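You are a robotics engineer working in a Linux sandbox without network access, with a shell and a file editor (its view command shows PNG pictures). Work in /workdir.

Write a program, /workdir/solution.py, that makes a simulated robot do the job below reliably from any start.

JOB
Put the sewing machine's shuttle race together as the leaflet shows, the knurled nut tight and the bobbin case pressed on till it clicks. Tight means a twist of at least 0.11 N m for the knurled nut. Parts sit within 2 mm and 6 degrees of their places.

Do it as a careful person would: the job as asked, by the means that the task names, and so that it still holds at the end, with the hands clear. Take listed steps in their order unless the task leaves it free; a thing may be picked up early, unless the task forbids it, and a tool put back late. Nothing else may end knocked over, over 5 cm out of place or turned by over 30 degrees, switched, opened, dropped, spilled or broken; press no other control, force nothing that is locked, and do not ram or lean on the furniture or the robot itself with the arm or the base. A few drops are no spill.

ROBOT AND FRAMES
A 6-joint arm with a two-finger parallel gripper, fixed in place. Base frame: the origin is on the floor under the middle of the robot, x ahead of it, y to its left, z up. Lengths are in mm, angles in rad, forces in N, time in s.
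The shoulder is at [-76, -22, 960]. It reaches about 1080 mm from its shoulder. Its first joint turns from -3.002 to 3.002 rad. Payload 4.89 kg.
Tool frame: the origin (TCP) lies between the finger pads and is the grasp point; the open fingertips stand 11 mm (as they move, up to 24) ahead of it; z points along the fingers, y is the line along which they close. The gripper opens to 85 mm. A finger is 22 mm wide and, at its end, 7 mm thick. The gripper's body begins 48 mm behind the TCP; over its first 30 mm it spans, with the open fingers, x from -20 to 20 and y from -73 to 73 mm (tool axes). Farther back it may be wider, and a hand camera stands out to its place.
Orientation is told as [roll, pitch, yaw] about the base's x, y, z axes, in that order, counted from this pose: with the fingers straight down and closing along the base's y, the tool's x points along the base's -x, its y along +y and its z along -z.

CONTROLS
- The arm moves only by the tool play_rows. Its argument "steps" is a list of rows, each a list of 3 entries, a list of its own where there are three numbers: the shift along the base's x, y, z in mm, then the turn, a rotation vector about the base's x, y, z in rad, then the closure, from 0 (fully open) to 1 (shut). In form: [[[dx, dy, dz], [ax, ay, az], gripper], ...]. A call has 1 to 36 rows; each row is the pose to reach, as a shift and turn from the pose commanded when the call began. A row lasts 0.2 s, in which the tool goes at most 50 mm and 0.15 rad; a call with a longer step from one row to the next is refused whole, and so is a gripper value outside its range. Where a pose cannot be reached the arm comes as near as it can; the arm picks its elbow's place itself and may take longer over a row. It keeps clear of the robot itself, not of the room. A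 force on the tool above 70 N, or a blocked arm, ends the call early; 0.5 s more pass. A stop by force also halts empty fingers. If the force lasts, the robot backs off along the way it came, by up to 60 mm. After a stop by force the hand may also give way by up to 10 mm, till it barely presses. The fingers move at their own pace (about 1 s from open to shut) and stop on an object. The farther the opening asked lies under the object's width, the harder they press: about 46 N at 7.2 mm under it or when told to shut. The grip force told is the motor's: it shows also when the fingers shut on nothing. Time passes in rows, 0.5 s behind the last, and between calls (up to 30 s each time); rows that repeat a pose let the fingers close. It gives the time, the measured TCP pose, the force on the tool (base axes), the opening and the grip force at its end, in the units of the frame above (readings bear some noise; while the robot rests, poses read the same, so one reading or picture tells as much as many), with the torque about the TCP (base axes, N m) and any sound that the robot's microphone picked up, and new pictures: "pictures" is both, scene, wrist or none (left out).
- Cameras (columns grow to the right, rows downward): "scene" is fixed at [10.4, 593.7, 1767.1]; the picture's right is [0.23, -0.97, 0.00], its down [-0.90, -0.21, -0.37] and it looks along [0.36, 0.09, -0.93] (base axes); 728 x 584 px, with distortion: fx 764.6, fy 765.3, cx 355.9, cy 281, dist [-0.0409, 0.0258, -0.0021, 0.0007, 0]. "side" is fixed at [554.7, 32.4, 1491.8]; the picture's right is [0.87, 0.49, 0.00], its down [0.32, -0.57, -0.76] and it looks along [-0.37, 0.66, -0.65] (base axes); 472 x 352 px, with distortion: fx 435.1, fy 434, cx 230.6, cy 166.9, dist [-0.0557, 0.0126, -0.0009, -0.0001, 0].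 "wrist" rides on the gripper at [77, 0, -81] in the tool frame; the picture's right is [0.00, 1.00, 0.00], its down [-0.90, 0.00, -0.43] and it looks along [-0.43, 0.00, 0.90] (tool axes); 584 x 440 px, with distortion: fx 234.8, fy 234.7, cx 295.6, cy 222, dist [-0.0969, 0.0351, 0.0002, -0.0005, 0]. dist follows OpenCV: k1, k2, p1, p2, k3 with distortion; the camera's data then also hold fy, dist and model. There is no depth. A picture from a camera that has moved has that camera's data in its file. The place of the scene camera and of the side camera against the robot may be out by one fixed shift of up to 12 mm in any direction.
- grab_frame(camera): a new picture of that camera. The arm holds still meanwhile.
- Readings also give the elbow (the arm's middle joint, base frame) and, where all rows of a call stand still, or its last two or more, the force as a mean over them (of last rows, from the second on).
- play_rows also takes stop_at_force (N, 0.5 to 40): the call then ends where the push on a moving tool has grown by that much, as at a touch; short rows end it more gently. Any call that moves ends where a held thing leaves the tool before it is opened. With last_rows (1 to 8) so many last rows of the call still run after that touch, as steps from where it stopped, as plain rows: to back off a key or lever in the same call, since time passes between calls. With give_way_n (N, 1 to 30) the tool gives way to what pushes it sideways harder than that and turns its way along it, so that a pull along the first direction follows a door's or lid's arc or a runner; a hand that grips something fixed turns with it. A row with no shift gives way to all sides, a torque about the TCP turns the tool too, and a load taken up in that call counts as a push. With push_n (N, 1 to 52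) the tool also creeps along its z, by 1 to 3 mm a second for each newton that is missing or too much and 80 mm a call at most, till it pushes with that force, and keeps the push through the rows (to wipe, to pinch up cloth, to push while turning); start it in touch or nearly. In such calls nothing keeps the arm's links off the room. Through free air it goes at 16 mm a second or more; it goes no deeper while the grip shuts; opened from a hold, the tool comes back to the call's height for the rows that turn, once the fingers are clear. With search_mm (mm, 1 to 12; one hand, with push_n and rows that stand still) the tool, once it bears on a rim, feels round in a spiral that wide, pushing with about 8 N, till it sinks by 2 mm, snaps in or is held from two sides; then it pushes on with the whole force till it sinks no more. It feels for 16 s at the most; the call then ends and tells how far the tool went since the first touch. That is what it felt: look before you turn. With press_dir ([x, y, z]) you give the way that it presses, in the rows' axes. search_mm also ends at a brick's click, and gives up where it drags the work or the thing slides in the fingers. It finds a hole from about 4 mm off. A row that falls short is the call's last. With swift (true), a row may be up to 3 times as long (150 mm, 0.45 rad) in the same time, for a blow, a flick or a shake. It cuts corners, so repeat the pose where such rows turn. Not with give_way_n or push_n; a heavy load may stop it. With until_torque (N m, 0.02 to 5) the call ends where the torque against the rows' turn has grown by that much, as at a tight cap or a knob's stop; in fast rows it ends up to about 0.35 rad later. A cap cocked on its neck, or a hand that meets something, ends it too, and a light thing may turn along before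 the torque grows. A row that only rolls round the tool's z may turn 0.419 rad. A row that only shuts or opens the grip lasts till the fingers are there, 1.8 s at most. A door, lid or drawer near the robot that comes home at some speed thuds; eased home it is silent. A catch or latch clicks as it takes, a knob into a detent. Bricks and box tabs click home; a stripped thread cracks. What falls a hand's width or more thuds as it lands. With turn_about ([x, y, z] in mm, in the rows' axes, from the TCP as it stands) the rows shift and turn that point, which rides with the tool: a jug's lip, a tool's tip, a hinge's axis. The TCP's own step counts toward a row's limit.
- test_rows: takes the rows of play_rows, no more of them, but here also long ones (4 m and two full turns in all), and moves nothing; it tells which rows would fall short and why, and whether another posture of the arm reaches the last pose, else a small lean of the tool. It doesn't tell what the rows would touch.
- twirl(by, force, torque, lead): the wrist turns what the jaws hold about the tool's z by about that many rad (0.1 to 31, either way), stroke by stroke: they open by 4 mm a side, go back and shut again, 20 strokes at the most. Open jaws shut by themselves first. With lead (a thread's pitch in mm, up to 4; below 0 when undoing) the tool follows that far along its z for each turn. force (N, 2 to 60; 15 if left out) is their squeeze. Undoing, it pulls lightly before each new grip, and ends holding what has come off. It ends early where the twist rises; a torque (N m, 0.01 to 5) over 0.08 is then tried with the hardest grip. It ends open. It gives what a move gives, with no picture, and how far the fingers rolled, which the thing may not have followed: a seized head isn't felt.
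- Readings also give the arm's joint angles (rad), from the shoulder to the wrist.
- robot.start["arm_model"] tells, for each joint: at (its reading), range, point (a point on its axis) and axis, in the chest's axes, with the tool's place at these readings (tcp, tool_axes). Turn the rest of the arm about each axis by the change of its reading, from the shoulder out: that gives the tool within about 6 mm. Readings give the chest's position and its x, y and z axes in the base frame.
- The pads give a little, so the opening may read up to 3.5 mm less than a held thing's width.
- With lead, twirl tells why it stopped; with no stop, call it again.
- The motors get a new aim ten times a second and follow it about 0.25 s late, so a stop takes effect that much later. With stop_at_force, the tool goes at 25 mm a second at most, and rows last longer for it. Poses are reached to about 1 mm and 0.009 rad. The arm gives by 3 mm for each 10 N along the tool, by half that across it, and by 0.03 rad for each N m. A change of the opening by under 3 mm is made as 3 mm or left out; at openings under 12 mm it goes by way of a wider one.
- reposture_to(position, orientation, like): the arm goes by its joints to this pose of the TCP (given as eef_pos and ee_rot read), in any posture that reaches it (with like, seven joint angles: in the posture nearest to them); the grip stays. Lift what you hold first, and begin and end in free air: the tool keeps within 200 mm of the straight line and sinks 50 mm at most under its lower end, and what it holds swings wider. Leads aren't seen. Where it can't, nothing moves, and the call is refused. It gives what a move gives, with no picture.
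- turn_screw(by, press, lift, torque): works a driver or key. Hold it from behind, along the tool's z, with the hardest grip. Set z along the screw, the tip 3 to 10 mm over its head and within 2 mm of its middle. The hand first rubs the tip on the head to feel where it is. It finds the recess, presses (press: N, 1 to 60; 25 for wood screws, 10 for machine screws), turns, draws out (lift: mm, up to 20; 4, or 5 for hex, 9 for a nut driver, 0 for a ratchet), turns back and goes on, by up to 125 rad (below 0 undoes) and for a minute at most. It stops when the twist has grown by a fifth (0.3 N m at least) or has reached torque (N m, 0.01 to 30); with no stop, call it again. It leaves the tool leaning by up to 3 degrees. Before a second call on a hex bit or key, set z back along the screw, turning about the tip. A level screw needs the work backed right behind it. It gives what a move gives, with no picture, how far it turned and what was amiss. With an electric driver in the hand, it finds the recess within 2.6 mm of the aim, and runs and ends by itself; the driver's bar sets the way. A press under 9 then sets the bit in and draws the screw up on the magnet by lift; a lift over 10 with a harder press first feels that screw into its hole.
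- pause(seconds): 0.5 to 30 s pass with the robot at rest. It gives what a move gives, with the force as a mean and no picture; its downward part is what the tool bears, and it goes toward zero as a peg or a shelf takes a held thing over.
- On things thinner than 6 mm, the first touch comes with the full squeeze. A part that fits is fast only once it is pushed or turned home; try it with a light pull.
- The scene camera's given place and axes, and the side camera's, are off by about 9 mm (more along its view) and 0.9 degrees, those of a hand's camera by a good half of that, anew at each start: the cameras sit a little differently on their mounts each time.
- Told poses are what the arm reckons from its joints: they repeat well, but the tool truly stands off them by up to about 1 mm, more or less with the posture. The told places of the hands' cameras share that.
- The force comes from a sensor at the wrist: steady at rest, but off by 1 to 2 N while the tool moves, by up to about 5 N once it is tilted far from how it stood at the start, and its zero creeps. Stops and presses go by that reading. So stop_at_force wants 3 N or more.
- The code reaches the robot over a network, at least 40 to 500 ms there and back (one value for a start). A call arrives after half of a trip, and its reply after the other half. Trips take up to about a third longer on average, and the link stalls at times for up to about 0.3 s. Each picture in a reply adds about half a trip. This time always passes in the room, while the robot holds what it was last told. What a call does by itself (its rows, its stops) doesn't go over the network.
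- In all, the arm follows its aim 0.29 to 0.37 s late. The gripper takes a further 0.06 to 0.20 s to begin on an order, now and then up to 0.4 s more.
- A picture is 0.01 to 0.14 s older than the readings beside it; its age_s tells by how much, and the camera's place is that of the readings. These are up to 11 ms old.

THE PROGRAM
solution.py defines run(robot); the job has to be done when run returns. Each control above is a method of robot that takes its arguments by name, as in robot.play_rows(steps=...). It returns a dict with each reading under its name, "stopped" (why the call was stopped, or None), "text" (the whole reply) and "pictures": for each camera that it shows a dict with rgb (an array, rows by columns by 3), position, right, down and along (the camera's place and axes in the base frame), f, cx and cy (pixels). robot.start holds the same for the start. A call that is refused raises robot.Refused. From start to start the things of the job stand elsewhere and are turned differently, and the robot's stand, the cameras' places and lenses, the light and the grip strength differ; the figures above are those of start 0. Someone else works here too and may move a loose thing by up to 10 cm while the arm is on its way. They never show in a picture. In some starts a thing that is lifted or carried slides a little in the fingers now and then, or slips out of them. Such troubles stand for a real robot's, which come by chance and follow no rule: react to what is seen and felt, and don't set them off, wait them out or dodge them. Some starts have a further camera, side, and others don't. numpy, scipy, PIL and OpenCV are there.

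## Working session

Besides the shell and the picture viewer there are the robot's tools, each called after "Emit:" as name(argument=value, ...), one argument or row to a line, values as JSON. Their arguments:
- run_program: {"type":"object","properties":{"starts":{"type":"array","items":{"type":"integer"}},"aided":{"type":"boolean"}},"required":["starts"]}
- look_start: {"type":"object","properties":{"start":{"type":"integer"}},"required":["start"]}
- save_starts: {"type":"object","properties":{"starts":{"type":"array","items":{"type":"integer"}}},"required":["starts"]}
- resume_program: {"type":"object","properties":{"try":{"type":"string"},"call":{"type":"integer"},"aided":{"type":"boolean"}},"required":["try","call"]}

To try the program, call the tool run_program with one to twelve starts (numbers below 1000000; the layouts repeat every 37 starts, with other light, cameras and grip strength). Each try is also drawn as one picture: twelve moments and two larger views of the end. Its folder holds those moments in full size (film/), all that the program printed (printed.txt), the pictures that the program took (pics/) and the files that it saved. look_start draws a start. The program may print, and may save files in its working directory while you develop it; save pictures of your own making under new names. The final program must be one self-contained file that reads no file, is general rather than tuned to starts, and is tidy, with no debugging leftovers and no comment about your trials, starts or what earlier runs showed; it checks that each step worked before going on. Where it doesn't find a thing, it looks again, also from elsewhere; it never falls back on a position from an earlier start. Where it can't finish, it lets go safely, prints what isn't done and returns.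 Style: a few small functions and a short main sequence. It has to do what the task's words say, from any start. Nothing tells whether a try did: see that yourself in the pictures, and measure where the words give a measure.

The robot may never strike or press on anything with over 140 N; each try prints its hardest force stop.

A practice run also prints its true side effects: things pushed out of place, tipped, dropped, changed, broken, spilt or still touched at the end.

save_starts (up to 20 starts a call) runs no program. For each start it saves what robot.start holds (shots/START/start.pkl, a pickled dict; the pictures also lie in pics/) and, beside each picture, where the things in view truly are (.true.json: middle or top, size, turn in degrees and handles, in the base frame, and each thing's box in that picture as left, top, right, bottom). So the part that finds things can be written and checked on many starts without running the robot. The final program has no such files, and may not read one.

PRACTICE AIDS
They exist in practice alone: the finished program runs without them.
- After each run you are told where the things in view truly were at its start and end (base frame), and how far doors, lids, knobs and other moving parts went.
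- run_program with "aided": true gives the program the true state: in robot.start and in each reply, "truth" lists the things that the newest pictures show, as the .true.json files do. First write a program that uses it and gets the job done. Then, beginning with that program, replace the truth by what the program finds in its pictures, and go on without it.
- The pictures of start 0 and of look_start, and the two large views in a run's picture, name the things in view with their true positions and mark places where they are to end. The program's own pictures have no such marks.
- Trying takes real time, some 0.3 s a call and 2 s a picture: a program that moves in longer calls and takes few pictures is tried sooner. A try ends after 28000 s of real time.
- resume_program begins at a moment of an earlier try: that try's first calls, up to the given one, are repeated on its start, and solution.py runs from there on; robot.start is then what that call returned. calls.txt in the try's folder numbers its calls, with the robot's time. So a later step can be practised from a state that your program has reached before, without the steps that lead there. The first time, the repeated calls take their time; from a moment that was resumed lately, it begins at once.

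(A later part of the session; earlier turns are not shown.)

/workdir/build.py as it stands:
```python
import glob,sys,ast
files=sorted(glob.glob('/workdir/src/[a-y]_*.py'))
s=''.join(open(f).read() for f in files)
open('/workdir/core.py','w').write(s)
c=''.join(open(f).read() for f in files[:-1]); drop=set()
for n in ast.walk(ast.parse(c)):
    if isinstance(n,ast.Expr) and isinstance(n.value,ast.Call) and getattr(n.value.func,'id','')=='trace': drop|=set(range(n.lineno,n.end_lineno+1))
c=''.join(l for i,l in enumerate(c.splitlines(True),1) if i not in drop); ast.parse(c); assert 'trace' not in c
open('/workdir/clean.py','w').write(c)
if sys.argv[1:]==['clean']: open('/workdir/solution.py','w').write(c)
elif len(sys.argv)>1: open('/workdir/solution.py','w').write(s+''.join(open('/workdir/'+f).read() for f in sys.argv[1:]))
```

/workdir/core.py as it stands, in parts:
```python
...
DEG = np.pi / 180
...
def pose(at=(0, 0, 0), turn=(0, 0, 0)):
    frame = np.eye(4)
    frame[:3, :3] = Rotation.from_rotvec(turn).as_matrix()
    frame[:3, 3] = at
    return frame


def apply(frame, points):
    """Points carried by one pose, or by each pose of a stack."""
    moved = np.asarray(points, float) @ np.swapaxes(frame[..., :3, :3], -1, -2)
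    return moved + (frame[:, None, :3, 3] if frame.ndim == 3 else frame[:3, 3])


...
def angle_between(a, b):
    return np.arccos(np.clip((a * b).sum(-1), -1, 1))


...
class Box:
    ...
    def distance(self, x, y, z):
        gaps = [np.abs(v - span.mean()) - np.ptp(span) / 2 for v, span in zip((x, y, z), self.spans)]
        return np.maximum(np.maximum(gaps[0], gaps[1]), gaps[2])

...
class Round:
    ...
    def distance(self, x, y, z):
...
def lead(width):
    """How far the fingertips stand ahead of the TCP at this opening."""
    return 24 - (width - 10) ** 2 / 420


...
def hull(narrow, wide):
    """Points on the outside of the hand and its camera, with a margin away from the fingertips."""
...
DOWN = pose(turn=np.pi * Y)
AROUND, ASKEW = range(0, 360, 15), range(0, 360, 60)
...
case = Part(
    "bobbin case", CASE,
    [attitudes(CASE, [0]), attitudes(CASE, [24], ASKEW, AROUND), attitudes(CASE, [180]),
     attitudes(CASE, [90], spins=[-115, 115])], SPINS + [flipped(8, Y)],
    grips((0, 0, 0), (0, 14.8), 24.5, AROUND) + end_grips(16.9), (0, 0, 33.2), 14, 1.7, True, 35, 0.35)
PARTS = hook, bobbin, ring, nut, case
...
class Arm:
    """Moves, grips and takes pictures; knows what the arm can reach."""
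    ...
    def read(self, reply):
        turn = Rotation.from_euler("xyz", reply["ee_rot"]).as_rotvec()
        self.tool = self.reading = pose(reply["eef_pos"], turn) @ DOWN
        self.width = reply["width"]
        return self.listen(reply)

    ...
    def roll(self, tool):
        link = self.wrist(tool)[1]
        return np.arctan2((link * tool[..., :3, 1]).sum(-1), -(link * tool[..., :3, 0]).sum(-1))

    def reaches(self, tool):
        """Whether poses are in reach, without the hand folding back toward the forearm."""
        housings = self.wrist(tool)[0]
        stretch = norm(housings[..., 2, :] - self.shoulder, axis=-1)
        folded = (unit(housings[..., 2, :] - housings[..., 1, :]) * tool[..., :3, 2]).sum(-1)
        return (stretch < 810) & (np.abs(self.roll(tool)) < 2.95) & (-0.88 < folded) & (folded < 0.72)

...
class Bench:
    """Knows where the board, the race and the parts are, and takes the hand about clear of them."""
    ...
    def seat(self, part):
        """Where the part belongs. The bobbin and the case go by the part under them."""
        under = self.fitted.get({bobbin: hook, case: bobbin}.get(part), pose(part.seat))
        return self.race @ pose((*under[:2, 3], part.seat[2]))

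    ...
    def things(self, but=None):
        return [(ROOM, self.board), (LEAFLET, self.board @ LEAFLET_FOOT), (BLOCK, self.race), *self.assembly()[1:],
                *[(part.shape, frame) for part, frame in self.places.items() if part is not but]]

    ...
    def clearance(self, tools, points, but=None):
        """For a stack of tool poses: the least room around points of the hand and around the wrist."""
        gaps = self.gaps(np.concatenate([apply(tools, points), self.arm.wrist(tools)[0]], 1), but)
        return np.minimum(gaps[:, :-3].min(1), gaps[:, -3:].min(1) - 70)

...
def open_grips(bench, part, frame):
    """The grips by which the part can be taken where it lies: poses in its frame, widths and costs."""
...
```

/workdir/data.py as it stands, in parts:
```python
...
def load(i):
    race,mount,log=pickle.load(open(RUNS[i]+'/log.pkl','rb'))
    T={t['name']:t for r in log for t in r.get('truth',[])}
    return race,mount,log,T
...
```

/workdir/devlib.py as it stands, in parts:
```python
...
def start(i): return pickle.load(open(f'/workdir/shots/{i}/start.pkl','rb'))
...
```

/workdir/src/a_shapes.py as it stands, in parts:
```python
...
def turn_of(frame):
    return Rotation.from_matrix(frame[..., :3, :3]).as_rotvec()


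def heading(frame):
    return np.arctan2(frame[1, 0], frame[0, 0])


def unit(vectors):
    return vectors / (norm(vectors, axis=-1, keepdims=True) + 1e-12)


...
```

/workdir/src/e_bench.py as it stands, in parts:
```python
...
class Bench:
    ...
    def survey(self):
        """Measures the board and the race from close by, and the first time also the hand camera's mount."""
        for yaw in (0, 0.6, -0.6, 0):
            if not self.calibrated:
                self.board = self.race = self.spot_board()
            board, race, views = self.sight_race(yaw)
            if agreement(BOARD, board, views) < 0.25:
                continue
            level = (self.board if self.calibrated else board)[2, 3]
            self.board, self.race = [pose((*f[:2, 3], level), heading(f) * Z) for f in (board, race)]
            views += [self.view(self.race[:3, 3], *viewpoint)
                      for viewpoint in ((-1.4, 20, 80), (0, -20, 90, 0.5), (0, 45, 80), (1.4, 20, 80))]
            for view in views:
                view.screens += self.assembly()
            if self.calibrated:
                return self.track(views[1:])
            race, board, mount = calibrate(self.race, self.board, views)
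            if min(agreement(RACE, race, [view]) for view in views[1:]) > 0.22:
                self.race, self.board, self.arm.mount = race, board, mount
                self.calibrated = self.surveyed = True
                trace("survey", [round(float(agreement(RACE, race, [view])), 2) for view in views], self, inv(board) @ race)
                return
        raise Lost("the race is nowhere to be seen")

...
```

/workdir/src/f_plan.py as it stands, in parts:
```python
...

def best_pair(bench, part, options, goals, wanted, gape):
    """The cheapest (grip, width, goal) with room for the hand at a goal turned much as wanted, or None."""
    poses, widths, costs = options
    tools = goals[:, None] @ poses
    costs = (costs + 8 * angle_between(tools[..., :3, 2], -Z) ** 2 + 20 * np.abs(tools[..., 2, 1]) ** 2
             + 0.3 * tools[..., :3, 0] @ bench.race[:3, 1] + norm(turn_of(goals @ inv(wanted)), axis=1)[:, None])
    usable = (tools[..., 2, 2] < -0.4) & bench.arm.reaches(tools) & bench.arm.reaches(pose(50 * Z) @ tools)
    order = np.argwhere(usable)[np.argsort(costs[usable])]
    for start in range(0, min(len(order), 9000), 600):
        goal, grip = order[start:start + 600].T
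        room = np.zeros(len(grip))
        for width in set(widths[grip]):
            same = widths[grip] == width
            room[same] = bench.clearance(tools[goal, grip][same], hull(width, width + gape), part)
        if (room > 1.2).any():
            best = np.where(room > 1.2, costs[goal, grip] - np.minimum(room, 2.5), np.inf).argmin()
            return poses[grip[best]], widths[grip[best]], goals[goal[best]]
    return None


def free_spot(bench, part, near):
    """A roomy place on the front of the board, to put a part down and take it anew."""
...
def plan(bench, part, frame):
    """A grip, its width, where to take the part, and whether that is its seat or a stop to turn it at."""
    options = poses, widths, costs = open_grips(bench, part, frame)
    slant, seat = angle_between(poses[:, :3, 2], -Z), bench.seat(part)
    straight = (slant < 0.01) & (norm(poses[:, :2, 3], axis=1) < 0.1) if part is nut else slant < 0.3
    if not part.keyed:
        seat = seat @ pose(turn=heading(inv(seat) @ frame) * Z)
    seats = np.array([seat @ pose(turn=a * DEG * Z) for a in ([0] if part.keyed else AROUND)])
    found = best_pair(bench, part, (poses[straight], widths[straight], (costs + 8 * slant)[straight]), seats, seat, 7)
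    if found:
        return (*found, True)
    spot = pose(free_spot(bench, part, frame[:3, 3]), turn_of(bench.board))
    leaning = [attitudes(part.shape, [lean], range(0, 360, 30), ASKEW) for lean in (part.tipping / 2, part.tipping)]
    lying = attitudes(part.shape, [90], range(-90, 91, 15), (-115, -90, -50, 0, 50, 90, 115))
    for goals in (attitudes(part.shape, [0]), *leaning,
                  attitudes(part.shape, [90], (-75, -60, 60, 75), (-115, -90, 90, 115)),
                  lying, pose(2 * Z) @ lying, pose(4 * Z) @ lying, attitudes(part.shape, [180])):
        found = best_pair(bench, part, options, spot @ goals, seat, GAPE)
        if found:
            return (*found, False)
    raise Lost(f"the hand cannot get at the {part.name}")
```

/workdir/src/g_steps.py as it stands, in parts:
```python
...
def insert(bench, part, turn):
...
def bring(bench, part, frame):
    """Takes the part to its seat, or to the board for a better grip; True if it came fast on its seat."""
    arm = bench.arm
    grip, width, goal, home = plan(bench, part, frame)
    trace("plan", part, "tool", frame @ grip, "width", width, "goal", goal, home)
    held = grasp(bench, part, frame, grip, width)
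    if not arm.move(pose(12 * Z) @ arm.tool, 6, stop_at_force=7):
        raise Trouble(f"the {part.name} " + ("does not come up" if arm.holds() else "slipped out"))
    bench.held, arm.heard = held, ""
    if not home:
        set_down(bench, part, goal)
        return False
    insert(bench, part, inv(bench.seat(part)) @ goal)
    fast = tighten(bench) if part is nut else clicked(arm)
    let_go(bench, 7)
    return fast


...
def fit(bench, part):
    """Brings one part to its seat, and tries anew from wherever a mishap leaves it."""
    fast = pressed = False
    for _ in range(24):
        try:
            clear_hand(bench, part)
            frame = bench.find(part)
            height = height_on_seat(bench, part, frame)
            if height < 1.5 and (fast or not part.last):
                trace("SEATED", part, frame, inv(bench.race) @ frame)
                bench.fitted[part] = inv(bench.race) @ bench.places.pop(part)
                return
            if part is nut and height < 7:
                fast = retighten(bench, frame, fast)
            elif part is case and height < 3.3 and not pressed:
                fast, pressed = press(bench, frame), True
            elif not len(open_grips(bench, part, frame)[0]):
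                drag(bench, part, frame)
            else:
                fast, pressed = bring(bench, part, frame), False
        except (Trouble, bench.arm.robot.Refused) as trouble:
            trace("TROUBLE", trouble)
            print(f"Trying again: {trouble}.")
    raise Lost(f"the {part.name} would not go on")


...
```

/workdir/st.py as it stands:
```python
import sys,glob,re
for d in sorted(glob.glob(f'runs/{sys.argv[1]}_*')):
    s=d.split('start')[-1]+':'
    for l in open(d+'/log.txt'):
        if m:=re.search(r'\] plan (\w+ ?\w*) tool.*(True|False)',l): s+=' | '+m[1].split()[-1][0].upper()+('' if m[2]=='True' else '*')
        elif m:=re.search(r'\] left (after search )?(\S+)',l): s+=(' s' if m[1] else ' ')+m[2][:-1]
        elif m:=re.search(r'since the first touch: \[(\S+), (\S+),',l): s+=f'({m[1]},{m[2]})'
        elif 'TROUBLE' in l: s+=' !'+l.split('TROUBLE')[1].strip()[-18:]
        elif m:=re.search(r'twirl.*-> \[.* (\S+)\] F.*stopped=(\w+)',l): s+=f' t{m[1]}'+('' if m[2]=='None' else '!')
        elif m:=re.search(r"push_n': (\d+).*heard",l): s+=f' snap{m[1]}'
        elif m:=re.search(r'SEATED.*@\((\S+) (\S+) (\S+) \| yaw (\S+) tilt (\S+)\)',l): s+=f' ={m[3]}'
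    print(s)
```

```bash
cd /workdir && cat > t45.py <<'E'
from data import *
import sys
class R: pass
race,mount,pics=pickle.load(open('runs/019_start118/pics.pkl','rb'))
r=R(); r.start=devlib.start(7); b=Bench(Arm(r)); b.race=b.board=race
print('shoulder',b.arm.shoulder)
b.fitted={hook:pose((.12,.34,26.64)),bobbin:pose((.23,.83,34.61)),ring:pose((.48,.3,37.24),np.array((-1.6,1.1,.2))*DEG),nut:pose((-38.49,-.06,42.54))}
poses,widths,lengths=map(np.array,zip(*case.grips))
slant=angle_between(poses[:,:3,2],-Z); pick=np.flatnonzero((slant<0.3)&(widths>20))
for name,fit_ in (('seen',b.fitted),('nominal',{p:pose(p.seat) for p in PARTS[:4]})):
    b.fitted=fit_
    tools=b.seat(case)@poses[pick]
    room=b.clearance(tools,hull(24.5,31.5),case); ok=b.arm.reaches(tools)&b.arm.reaches(pose(50*Z)@tools)
    print(name,len(pick),(room>1.2).sum(),((room>1.2)&ok).sum())
    o=np.argsort(-room*ok)[:14]
    for k in o:
        p=poses[pick[k]]
        print('  room %.2f len %.1f closing %.0f slant %.0f at'%(room[k],lengths[pick[k]],np.arctan2(p[1,1],p[0,1])/DEG,slant[pick[k]]/DEG),p[:3,3].round(1),'roll %.2f'%b.arm.roll(tools[k]))
    f=b.race@pose((114.8,-40,0.2))
    b.places={case:f}
    P,W,C=open_grips(b,case,f)
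    s=angle_between(P[:,:3,2],-Z)<0.3
    tools=b.seat(case)@P[s]; room=b.clearance(tools,hull(24.5,31.5),case); ok=b.arm.reaches(tools)&b.arm.reaches(pose(50*Z)@tools)
    print('   open',s.sum(),'best room',np.sort(room*ok)[::-1][:5].round(2))
E
OMP_NUM_THREADS=1 python3 t45.py
```

```text
shoulder [ 60.    0.  959.9]
seen 3336 0 0
  room 0.90 len 3.9 closing 45 slant 0 at [ 4.2 -4.2 33.4] roll 2.45
  room 0.90 len 3.9 closing -135 slant 0 at [ 4.2 -4.2 33.4] roll -0.69
  room 0.82 len 3.9 closing 30 slant 0 at [ 3.  -5.2 33.4] roll 2.72
  room 0.82 len 3.9 closing -150 slant 0 at [ 3.  -5.2 33.4] roll -0.43
  room 0.76 len 3.9 closing -45 slant 0 at [-4.2 -4.2 33.4] roll -2.25
  room 0.76 len 3.9 closing 135 slant 0 at [-4.2 -4.2 33.4] roll 0.89
  room 0.71 len 4.7 closing 135 slant 0 at [ 4.2  4.2 32.9] roll 0.88
  room 0.71 len 4.7 closing -45 slant 0 at [ 4.2  4.2 32.9] roll -2.26
  room 0.70 len 3.9 closing -45 slant 0 at [ 4.2  4.2 33.4] roll -2.26
  room 0.70 len 3.9 closing 135 slant 0 at [ 4.2  4.2 33.4] roll 0.88
  room 0.56 len 3.9 closing 180 slant 0 at [-0.  -6.  33.4] roll 0.10
  room 0.56 len 4.8 closing 180 slant 0 at [-0.  -0.  33.4] roll 0.10
  room 0.56 len 3.9 closing 180 slant 0 at [ 0.   6.  33.4] roll 0.10
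  room 0.56 len 4.7 closing 180 slant 0 at [ 0.   6.  32.9] roll 0.10
   open 872 best room [0.9  0.9  0.82 0.82 0.76]
nominal 3336 12 12
  room 2.11 len 3.9 closing 45 slant 0 at [ 4.2 -4.2 33.4] roll 2.45
  room 2.11 len 3.9 closing -135 slant 0 at [ 4.2 -4.2 33.4] roll -0.69
  room 2.11 len 3.9 closing 30 slant 0 at [ 3.  -5.2 33.4] roll 2.72
  room 2.11 len 3.9 closing -150 slant 0 at [ 3.  -5.2 33.4] roll -0.43
  room 1.90 len 4.7 closing 30 slant 0 at [ 3.  -5.2 32.9] roll 2.72
  room 1.90 len 4.7 closing 45 slant 0 at [ 4.2 -4.2 32.9] roll 2.45
  room 1.90 len 4.7 closing -135 slant 0 at [ 4.2 -4.2 32.9] roll -0.69
  room 1.90 len 4.7 closing -150 slant 0 at [ 3.  -5.2 32.9] roll -0.43
  room 1.40 len 5.0 closing 45 slant 0 at [ 4.2 -4.2 32.4] roll 2.45
  room 1.40 len 5.0 closing -135 slant 0 at [ 4.2 -4.2 32.4] roll -0.69
  room 1.40 len 5.0 closing -150 slant 0 at [ 3.  -5.2 32.4] roll -0.43
  room 1.40 len 5.0 closing 30 slant 0 at [ 3.  -5.2 32.4] roll 2.72
  room 0.90 len 5.4 closing -135 slant 0 at [ 4.2 -4.2 31.9] roll -0.69
  room 0.90 len 5.4 closing 45 slant 0 at [ 4.2 -4.2 31.9] roll 2.45
   open 872 best room [2.11 2.11 2.11 2.11 1.9 ]
```

```bash
cd /workdir && python3 st.py 018 | cut -c1-250; cat >> t45.py <<'E'
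print()
H=hull(24.5,31.5)
for rise in (0,1.4):
  for closing in range(0,180,15):
    out=[]
    for aside in (0,6,-6):
        best=None
        for depth in (-2.5,-1.5,-0.5):
            fr=pose(7.4*Z,closing*DEG*Z)@DOWN; fr[:3,3]+=fr[:3,:3]@(aside,0,depth-lead(24.5))
            t=pose(rise*Z)@b.seat(case)@fr; P=apply(t,H)
            g=np.array([s.distance(apply(inv(f),P)) for s,f in b.things(case)])
            i,j=np.unravel_index(g.argmin(),g.shape)
            out.append('%5.1f(%s)'%(g.min(),'XXBhbrn'[i]))
        out.append('|')
    print(rise,'%3d'%closing,*out)
E
OMP_NUM_THREADS=1 python3 t45.py | tail -25
```

```text
59: | H 0.5 =26.9 | B 0.4 =34.6 | R 0.4 =36.8 | N 5.5 t69.9 t70.2! =42.2 | C 1.2 snap34 =33.5
60: | H* | H -0.2 =26.2 | B -0.1 =34.1 | R 0.1 =36.6 | N 4.9 t71.4 t69.6 t69.8! =41.7 | C 0.7 snap34 =33.2
62: | H 10.3 0.4 =26.5 | B -0.0 =34.2 | R -0.2 =36.5 | N 3.9 t71.3 t69.2 =41.9 | C 0.7 snap34 =33.1
63: | H -0.2 =26.5 | B -0.7 =33.5 | R -0.3 =36.6 | N 4.8 t72.1 t70.4! =41.9 | C* | C 0.4 snap34 =32.8
64: | H 0.7 =26.5 | B -0.6 =34.1 | R 0.1 =36.5 | N 9.5 5.6 t72.8 t71.9 =42.4 | C* !to the bobbin case | C* !to the bobbin case | C* !to the bobbin case | C* !to the bobbin case | C* !to the bobbin case | C* !to the bobbin case | C* !to the bobbin cas
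66: | H 3.2 3.2 3.0 3.2 2.9(-1.0,-2.9) s1.8 =26.4 | B 0.1 =33.9 | R -0.4 =36.6 | N 4.7 t70.7 t69.7 t69.4! =41.8 | C 1.4 snap24 =33.1
69: | H 0.3 =26.2 | B 0.0 =34.2 | R 1.1 =36.6 | N 6.6 t74.6 t72.5 t72.3! =41.8 | C 11.3 11.6 11.0 11.2 11.1(1.5,-0.8) s3.2 | C !to the bobbin case | C !to the bobbin case | C !to the bobbin case | C 1.3 snap34 =33.5
70: | H 0.5 =26.7 | B -0.0 =34.2 | R 0.0 =36.7 | N 10.0 6.2 t73.7 t72.3 t72.4! =42.6 | C* | C 1.2 snap34 =33.4
71: | H 9.9 -0.1 =26.4 | B -0.4 =34.0 | R -0.1 =36.5 | N 4.8 t74.4 t72.7 t72.6! =41.7 | C* | C* | C 0.8 snap24 =32.9
72: | H -0.3 =26.1 | B -0.0 =33.7 | R 0.2 =36.4 | N 5.3 t74.3 t72.7! =41.6 | C 10.6 10.9 11.0 10.8 11.0(2.0,0.3) s0.6 snap34 =33.0
73: | H !a move was stopped | H -0.0 =26.1 | B -0.3 =33.7 | R !g does not come up | R !a move was stopped | R !a move was stopped | R -0.3 =36.6 | N 4.9 t74.2 t71.5 t71.2! =41.7 | C 1.0 snap34 =33.4
91: | H 9.5 -0.2 =26.5 | B 0.1 =34.5 | R 0.3 =36.6 | N 5.4 t71.8 =42.2 | C* | C 1.4 snap24 =33.6

0   0  -0.1(r)  -0.1(r)  -0.1(r) |  -0.6(r)  -0.6(r)  -0.6(r) |  -0.6(r)  -0.6(r)  -0.6(r) |
0  15  -0.5(r)  -0.5(r)  -0.5(r) |  -1.0(r)  -1.0(r)  -1.0(r) |  -0.1(r)  -0.1(r)  -0.1(r) |
0  30  -0.8(r)  -0.8(r)  -0.8(r) |  -0.4(r)  -0.4(r)  -0.4(r) |  -0.8(r)  -0.8(r)  -0.8(r) |
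0  45   0.8(r)   0.8(r)  -0.1(r) |   0.5(n)  -0.4(n)  -0.4(n) |   0.5(r)   0.5(r)  -0.1(r) |
0  60   0.5(n)  -0.5(n)  -1.3(n) |  -2.0(n)  -2.0(n)  -2.0(n) |  -0.8(r)  -0.8(r)  -0.8(r) |
0  75   0.5(n)  -0.5(n)  -1.2(n) |   0.5(n)  -0.5(n)  -1.2(n) |   0.4(r)  -0.5(n)  -0.6(n) |
0  90   0.5(n)  -0.2(n)  -0.2(n) |   0.5(n)  -0.2(n)  -0.2(n) |   0.5(n)  -0.2(n)  -0.2(n) |
0 105   0.5(n)  -0.5(n)  -1.2(n) |   0.5(n)  -0.5(n)  -0.6(n) |   0.4(r)  -0.5(n)  -1.2(n) |
0 120   0.5(n)  -0.5(n)  -1.3(n) |   2.1(b)   1.4(r)   0.4(r) |  -2.0(n)  -2.0(n)  -2.0(n) |
0 135   0.8(r)   0.8(r)  -0.1(r) |   2.1(b)   1.4(r)   0.4(r) |   0.5(n)  -0.4(n)  -0.4(n) |
0 150  -0.8(r)  -0.8(r)  -0.8(r) |  -0.4(r)  -0.4(r)  -0.4(r) |  -0.8(r)  -0.8(r)  -0.8(r) |
0 165  -0.5(r)  -0.5(r)  -0.5(r) |  -1.0(r)  -1.0(r)  -1.0(r) |  -0.1(r)  -0.1(r)  -0.1(r) |
1.4   0  -0.1(r)  -0.1(r)  -0.1(r) |  -0.6(r)  -0.6(r)  -0.6(r) |  -0.6(r)  -0.6(r)  -0.6(r) |
1.4  15  -0.5(r)  -0.5(r)  -0.5(r) |  -1.0(r)  -1.0(r)  -1.0(r) |  -0.1(r)  -0.1(r)  -0.1(r) |
1.4  30  -0.8(r)  -0.8(r)  -0.8(r) |  -0.4(r)  -0.4(r)  -0.4(r) |  -0.8(r)  -0.8(r)  -0.8(r) |
1.4  45   0.8(r)   0.8(r)   0.8(r) |   0.5(n)   0.5(n)  -0.1(n) |   0.5(r)   0.5(r)   0.5(r) |
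1.4  60   1.3(n)   0.9(n)  -0.1(n) |  -2.0(n)  -2.0(n)  -2.0(n) |  -0.8(r)  -0.8(r)  -0.8(r) |
1.4  75   1.6(n)   0.9(n)  -0.1(n) |   1.6(n)   0.9(n)  -0.1(n) |   0.4(r)   0.4(r)  -0.1(n) |
1.4  90   1.9(n)   0.9(n)  -0.1(n) |   1.9(n)   0.9(n)  -0.1(n) |   1.9(n)   0.9(n)  -0.1(n) |
1.4 105   1.6(n)   0.9(n)  -0.1(n) |   1.9(n)   0.9(n)  -0.1(n) |   0.4(r)   0.4(r)  -0.1(n) |
1.4 120   1.3(n)   0.9(n)  -0.1(n) |   2.1(b)   2.1(b)   1.8(r) |  -2.0(n)  -2.0(n)  -2.0(n) |
1.4 135   0.8(r)   0.8(r)   0.8(r) |   2.1(b)   2.1(b)   1.8(r) |   0.5(n)   0.5(n)  -0.1(n) |
1.4 150  -0.8(r)  -0.8(r)  -0.8(r) |  -0.4(r)  -0.4(r)  -0.4(r) |  -0.8(r)  -0.8(r)  -0.8(r) |
1.4 165  -0.5(r)  -0.5(r)  -0.5(r) |  -1.0(r)  -1.0(r)  -1.0(r) |  -0.1(r)  -0.1(r)  -0.1(r) |
```

```bash
cd /workdir && python3 - <<'E'
import re
p='src/f_plan.py'; s=open(p).read()
s=s.replace('''def best_pair(bench, part, options, goals, wanted, gape):
    """The cheapest (grip, width, goal) with room for the hand at a goal turned much as wanted, or None."""''','''def best_pair(bench, part, options, goals, wanted, gape, least=1.2):
    """The cheapest (grip, width, goal) with room for the hand at a goal turned much as wanted, or None."""''')
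s=s.replace('''        if (room > 1.2).any():
            best = np.where(room > 1.2, costs''','''        if (room > least).any():
            best = np.where(room > least, costs''')
old=s[s.index('    seats = np.array([seat @ pose(turn=a'):s.index('    leaning = [attitudes')]
new='''    seats = np.array([seat @ pose(part.last * (part is case) * Z, a * DEG * Z) for a in ([0] if part.keyed else AROUND)])
    spot = pose(free_spot(bench, part, frame[:3, 3]), turn_of(bench.board))
    set_ready = frame[2, 2] > 0.99 and norm(frame[:3, 3] - spot[:3, 3]) < 20
    for least in (1.2, 0.6, 0) if set_ready else (1.2,):
        found = best_pair(bench, part, (poses[straight], widths[straight], (costs + 8 * slant)[straight]),
                          seats, seat, 7, least)
        if found:
            return (*found, True)
'''
s=s.replace(old,new); open(p,'w').write(s)
p='src/g_steps.py'; s=open(p).read()
s=s.replace("insert(bench, part, inv(bench.seat(part)) @ goal)","insert(bench, part, pose(turn=heading(inv(bench.race) @ goal) * Z))")
s=s.replace('''                bench.fitted[part] = inv(bench.race) @ bench.places.pop(part)
''','''                bench.fitted[part] = levelled(inv(bench.race) @ bench.places.pop(part), part.seat[2])
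''')
open(p,'w').write(s)
p='src/a_shapes.py'; s=open(p).read()
s=s.replace('''def unit(vectors):''','''def levelled(frame, height):
    return pose((*frame[:2, 3], height), heading(frame) * Z)


def unit(vectors):''')
open(p,'w').write(s)
p='src/e_bench.py'; s=open(p).read()
s=s.replace("self.board, self.race = [pose((*f[:2, 3], level), heading(f) * Z) for f in (board, race)]","self.board, self.race = levelled(board, level), levelled(race, level)")
open(p,'w').write(s)
E
grep -n "def calibrate" -A32 src/c_vision.py; python3 build.py dev.py; cat > t46.py <<'E'
from data import *
class R: pass
race,mount,pics=pickle.load(open('runs/019_start118/pics.pkl','rb'))
r=R(); r.start=devlib.start(7); b=Bench(Arm(r)); b.race=b.board=race
seen={hook:pose((.12,.34,26.64)),bobbin:pose((.23,.83,34.61)),ring:pose((.48,.3,37.24),np.array((-1.6,1.1,.2))*DEG),nut:pose((-38.49,-.06,42.54))}
for fitted in (seen,{p:levelled(f,p.seat[2]) for p,f in seen.items()}):
  b.fitted=fitted
  for f in (b.race@pose((114.8,-40,0.2)),b.race@pose((-223.2,-34.6,-8.3),162*DEG*Z),b.race@pose((100,70,0),62*DEG*Z)):
    b.places={case:f}; g,w,goal,home=plan(b,case,f)
    print(home,w,g[:3,3].round(1),np.arctan2(g[1,1],g[0,1])/DEG,angle_between(g[:3,2],-Z)/DEG,b.clearance((goal@g)[None],hull(w,w+7),case))
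E
OMP_NUM_THREADS=1 python3 t46.py
```

```text
197:def calibrate(race, board, views):
198-    """The poses of the race and the board, and how the hand camera truly sits against its told pose."""
199-    def unpack(v):
200-        mount = pose(6 * v[7:10], 0.01 * v[10:])
201-        for view in views:
202-            view.pose = view.told @ mount
203-        moved = race @ pose(20 * v[:3], 0.05 * v[3] * Z)
204-        return moved, moved @ inv(race) @ board @ pose((*2 * v[4:6], 0), 0.01 * v[6] * Z), mount
205-
206-    def errors(v):
207-        places = unpack(v)
208-        return np.concatenate([view.misfit(places[which], matched) for view, which, matched in matches])
209-
210-    values, matches = np.zeros(13), []
211-    for view in views:
212-        guess = sweep(RACE, [view], [race], 25, 1)[0][1]
213-        guess = refine(RACE, guess, [view], (5, 4, 3, 2), (9, 9, 9, 0.02, 0.02, 0.02))
214-        matches.append((view, 0, view.match(RACE, guess, 2)))
215-    for reach in (40, 10, 4, 4, 3, 2, 1.5):
216-        values = settle(errors, values, reach)
217-        if reach < 10:
218-            matches = [(view, which, view.match(shape, unpack(values)[which], reach))
219-                       for view in views for which, shape in enumerate((RACE, BOARD))]
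220-    return unpack(values)
True 24.5 [ 3.  -5.2 32.9] -150.00000000000003 0.0 [2.02198744]
True 24.5 [ 4.2 -4.2 33.4] 44.99999999999998 0.0 [2.11020061]
True 24.5 [ 3.  -5.2 32.9] -150.00000000000003 0.0 [2.02198744]
True 24.5 [ 3.  -5.2 31.4] -150.00000000000003 0.0 [2.09999981]
True 24.5 [-0.  -0.  33.4] 149.99999999999997 0.0 [2.10000054]
True 24.5 [-0.  -0.  32.9] 149.99999999999997 0.0 [1.69999981]
```

```bash
cd /workdir && OMP_NUM_THREADS=1 timeout 560 python3 t44.py 5
```

```text
shuttle hook 0 [0, 0, 0, 0, 0, 0] 4
shuttle hook 22 [0, 0, 0, 0, 0, 0] 3
shuttle hook 150 ['L0(-159,66;0)', 'L0(-84,-1;0)', 1, 1, 1, 1] 4
shuttle hook 180 [2, 2, 1, 1, 2, 1] 7
bobbin 90 [1, 1, 2, 1, 1, 1] 14
race ring 0 [0, 0, 0, 0, 0, 0] 5
race ring 180 [1, 1, 1, 1, 1, 1] 11
knurled nut 90 [2, 1, 1, 1, 1, 2] 21
knurled nut 180 [2, 2, 2, 2, 2, 2] 32
bobbin case 90 [1, 1, 1, 1, 1, 1] 9
bobbin case 180 [2, 2, 3, 2, 2, 2] 18
```

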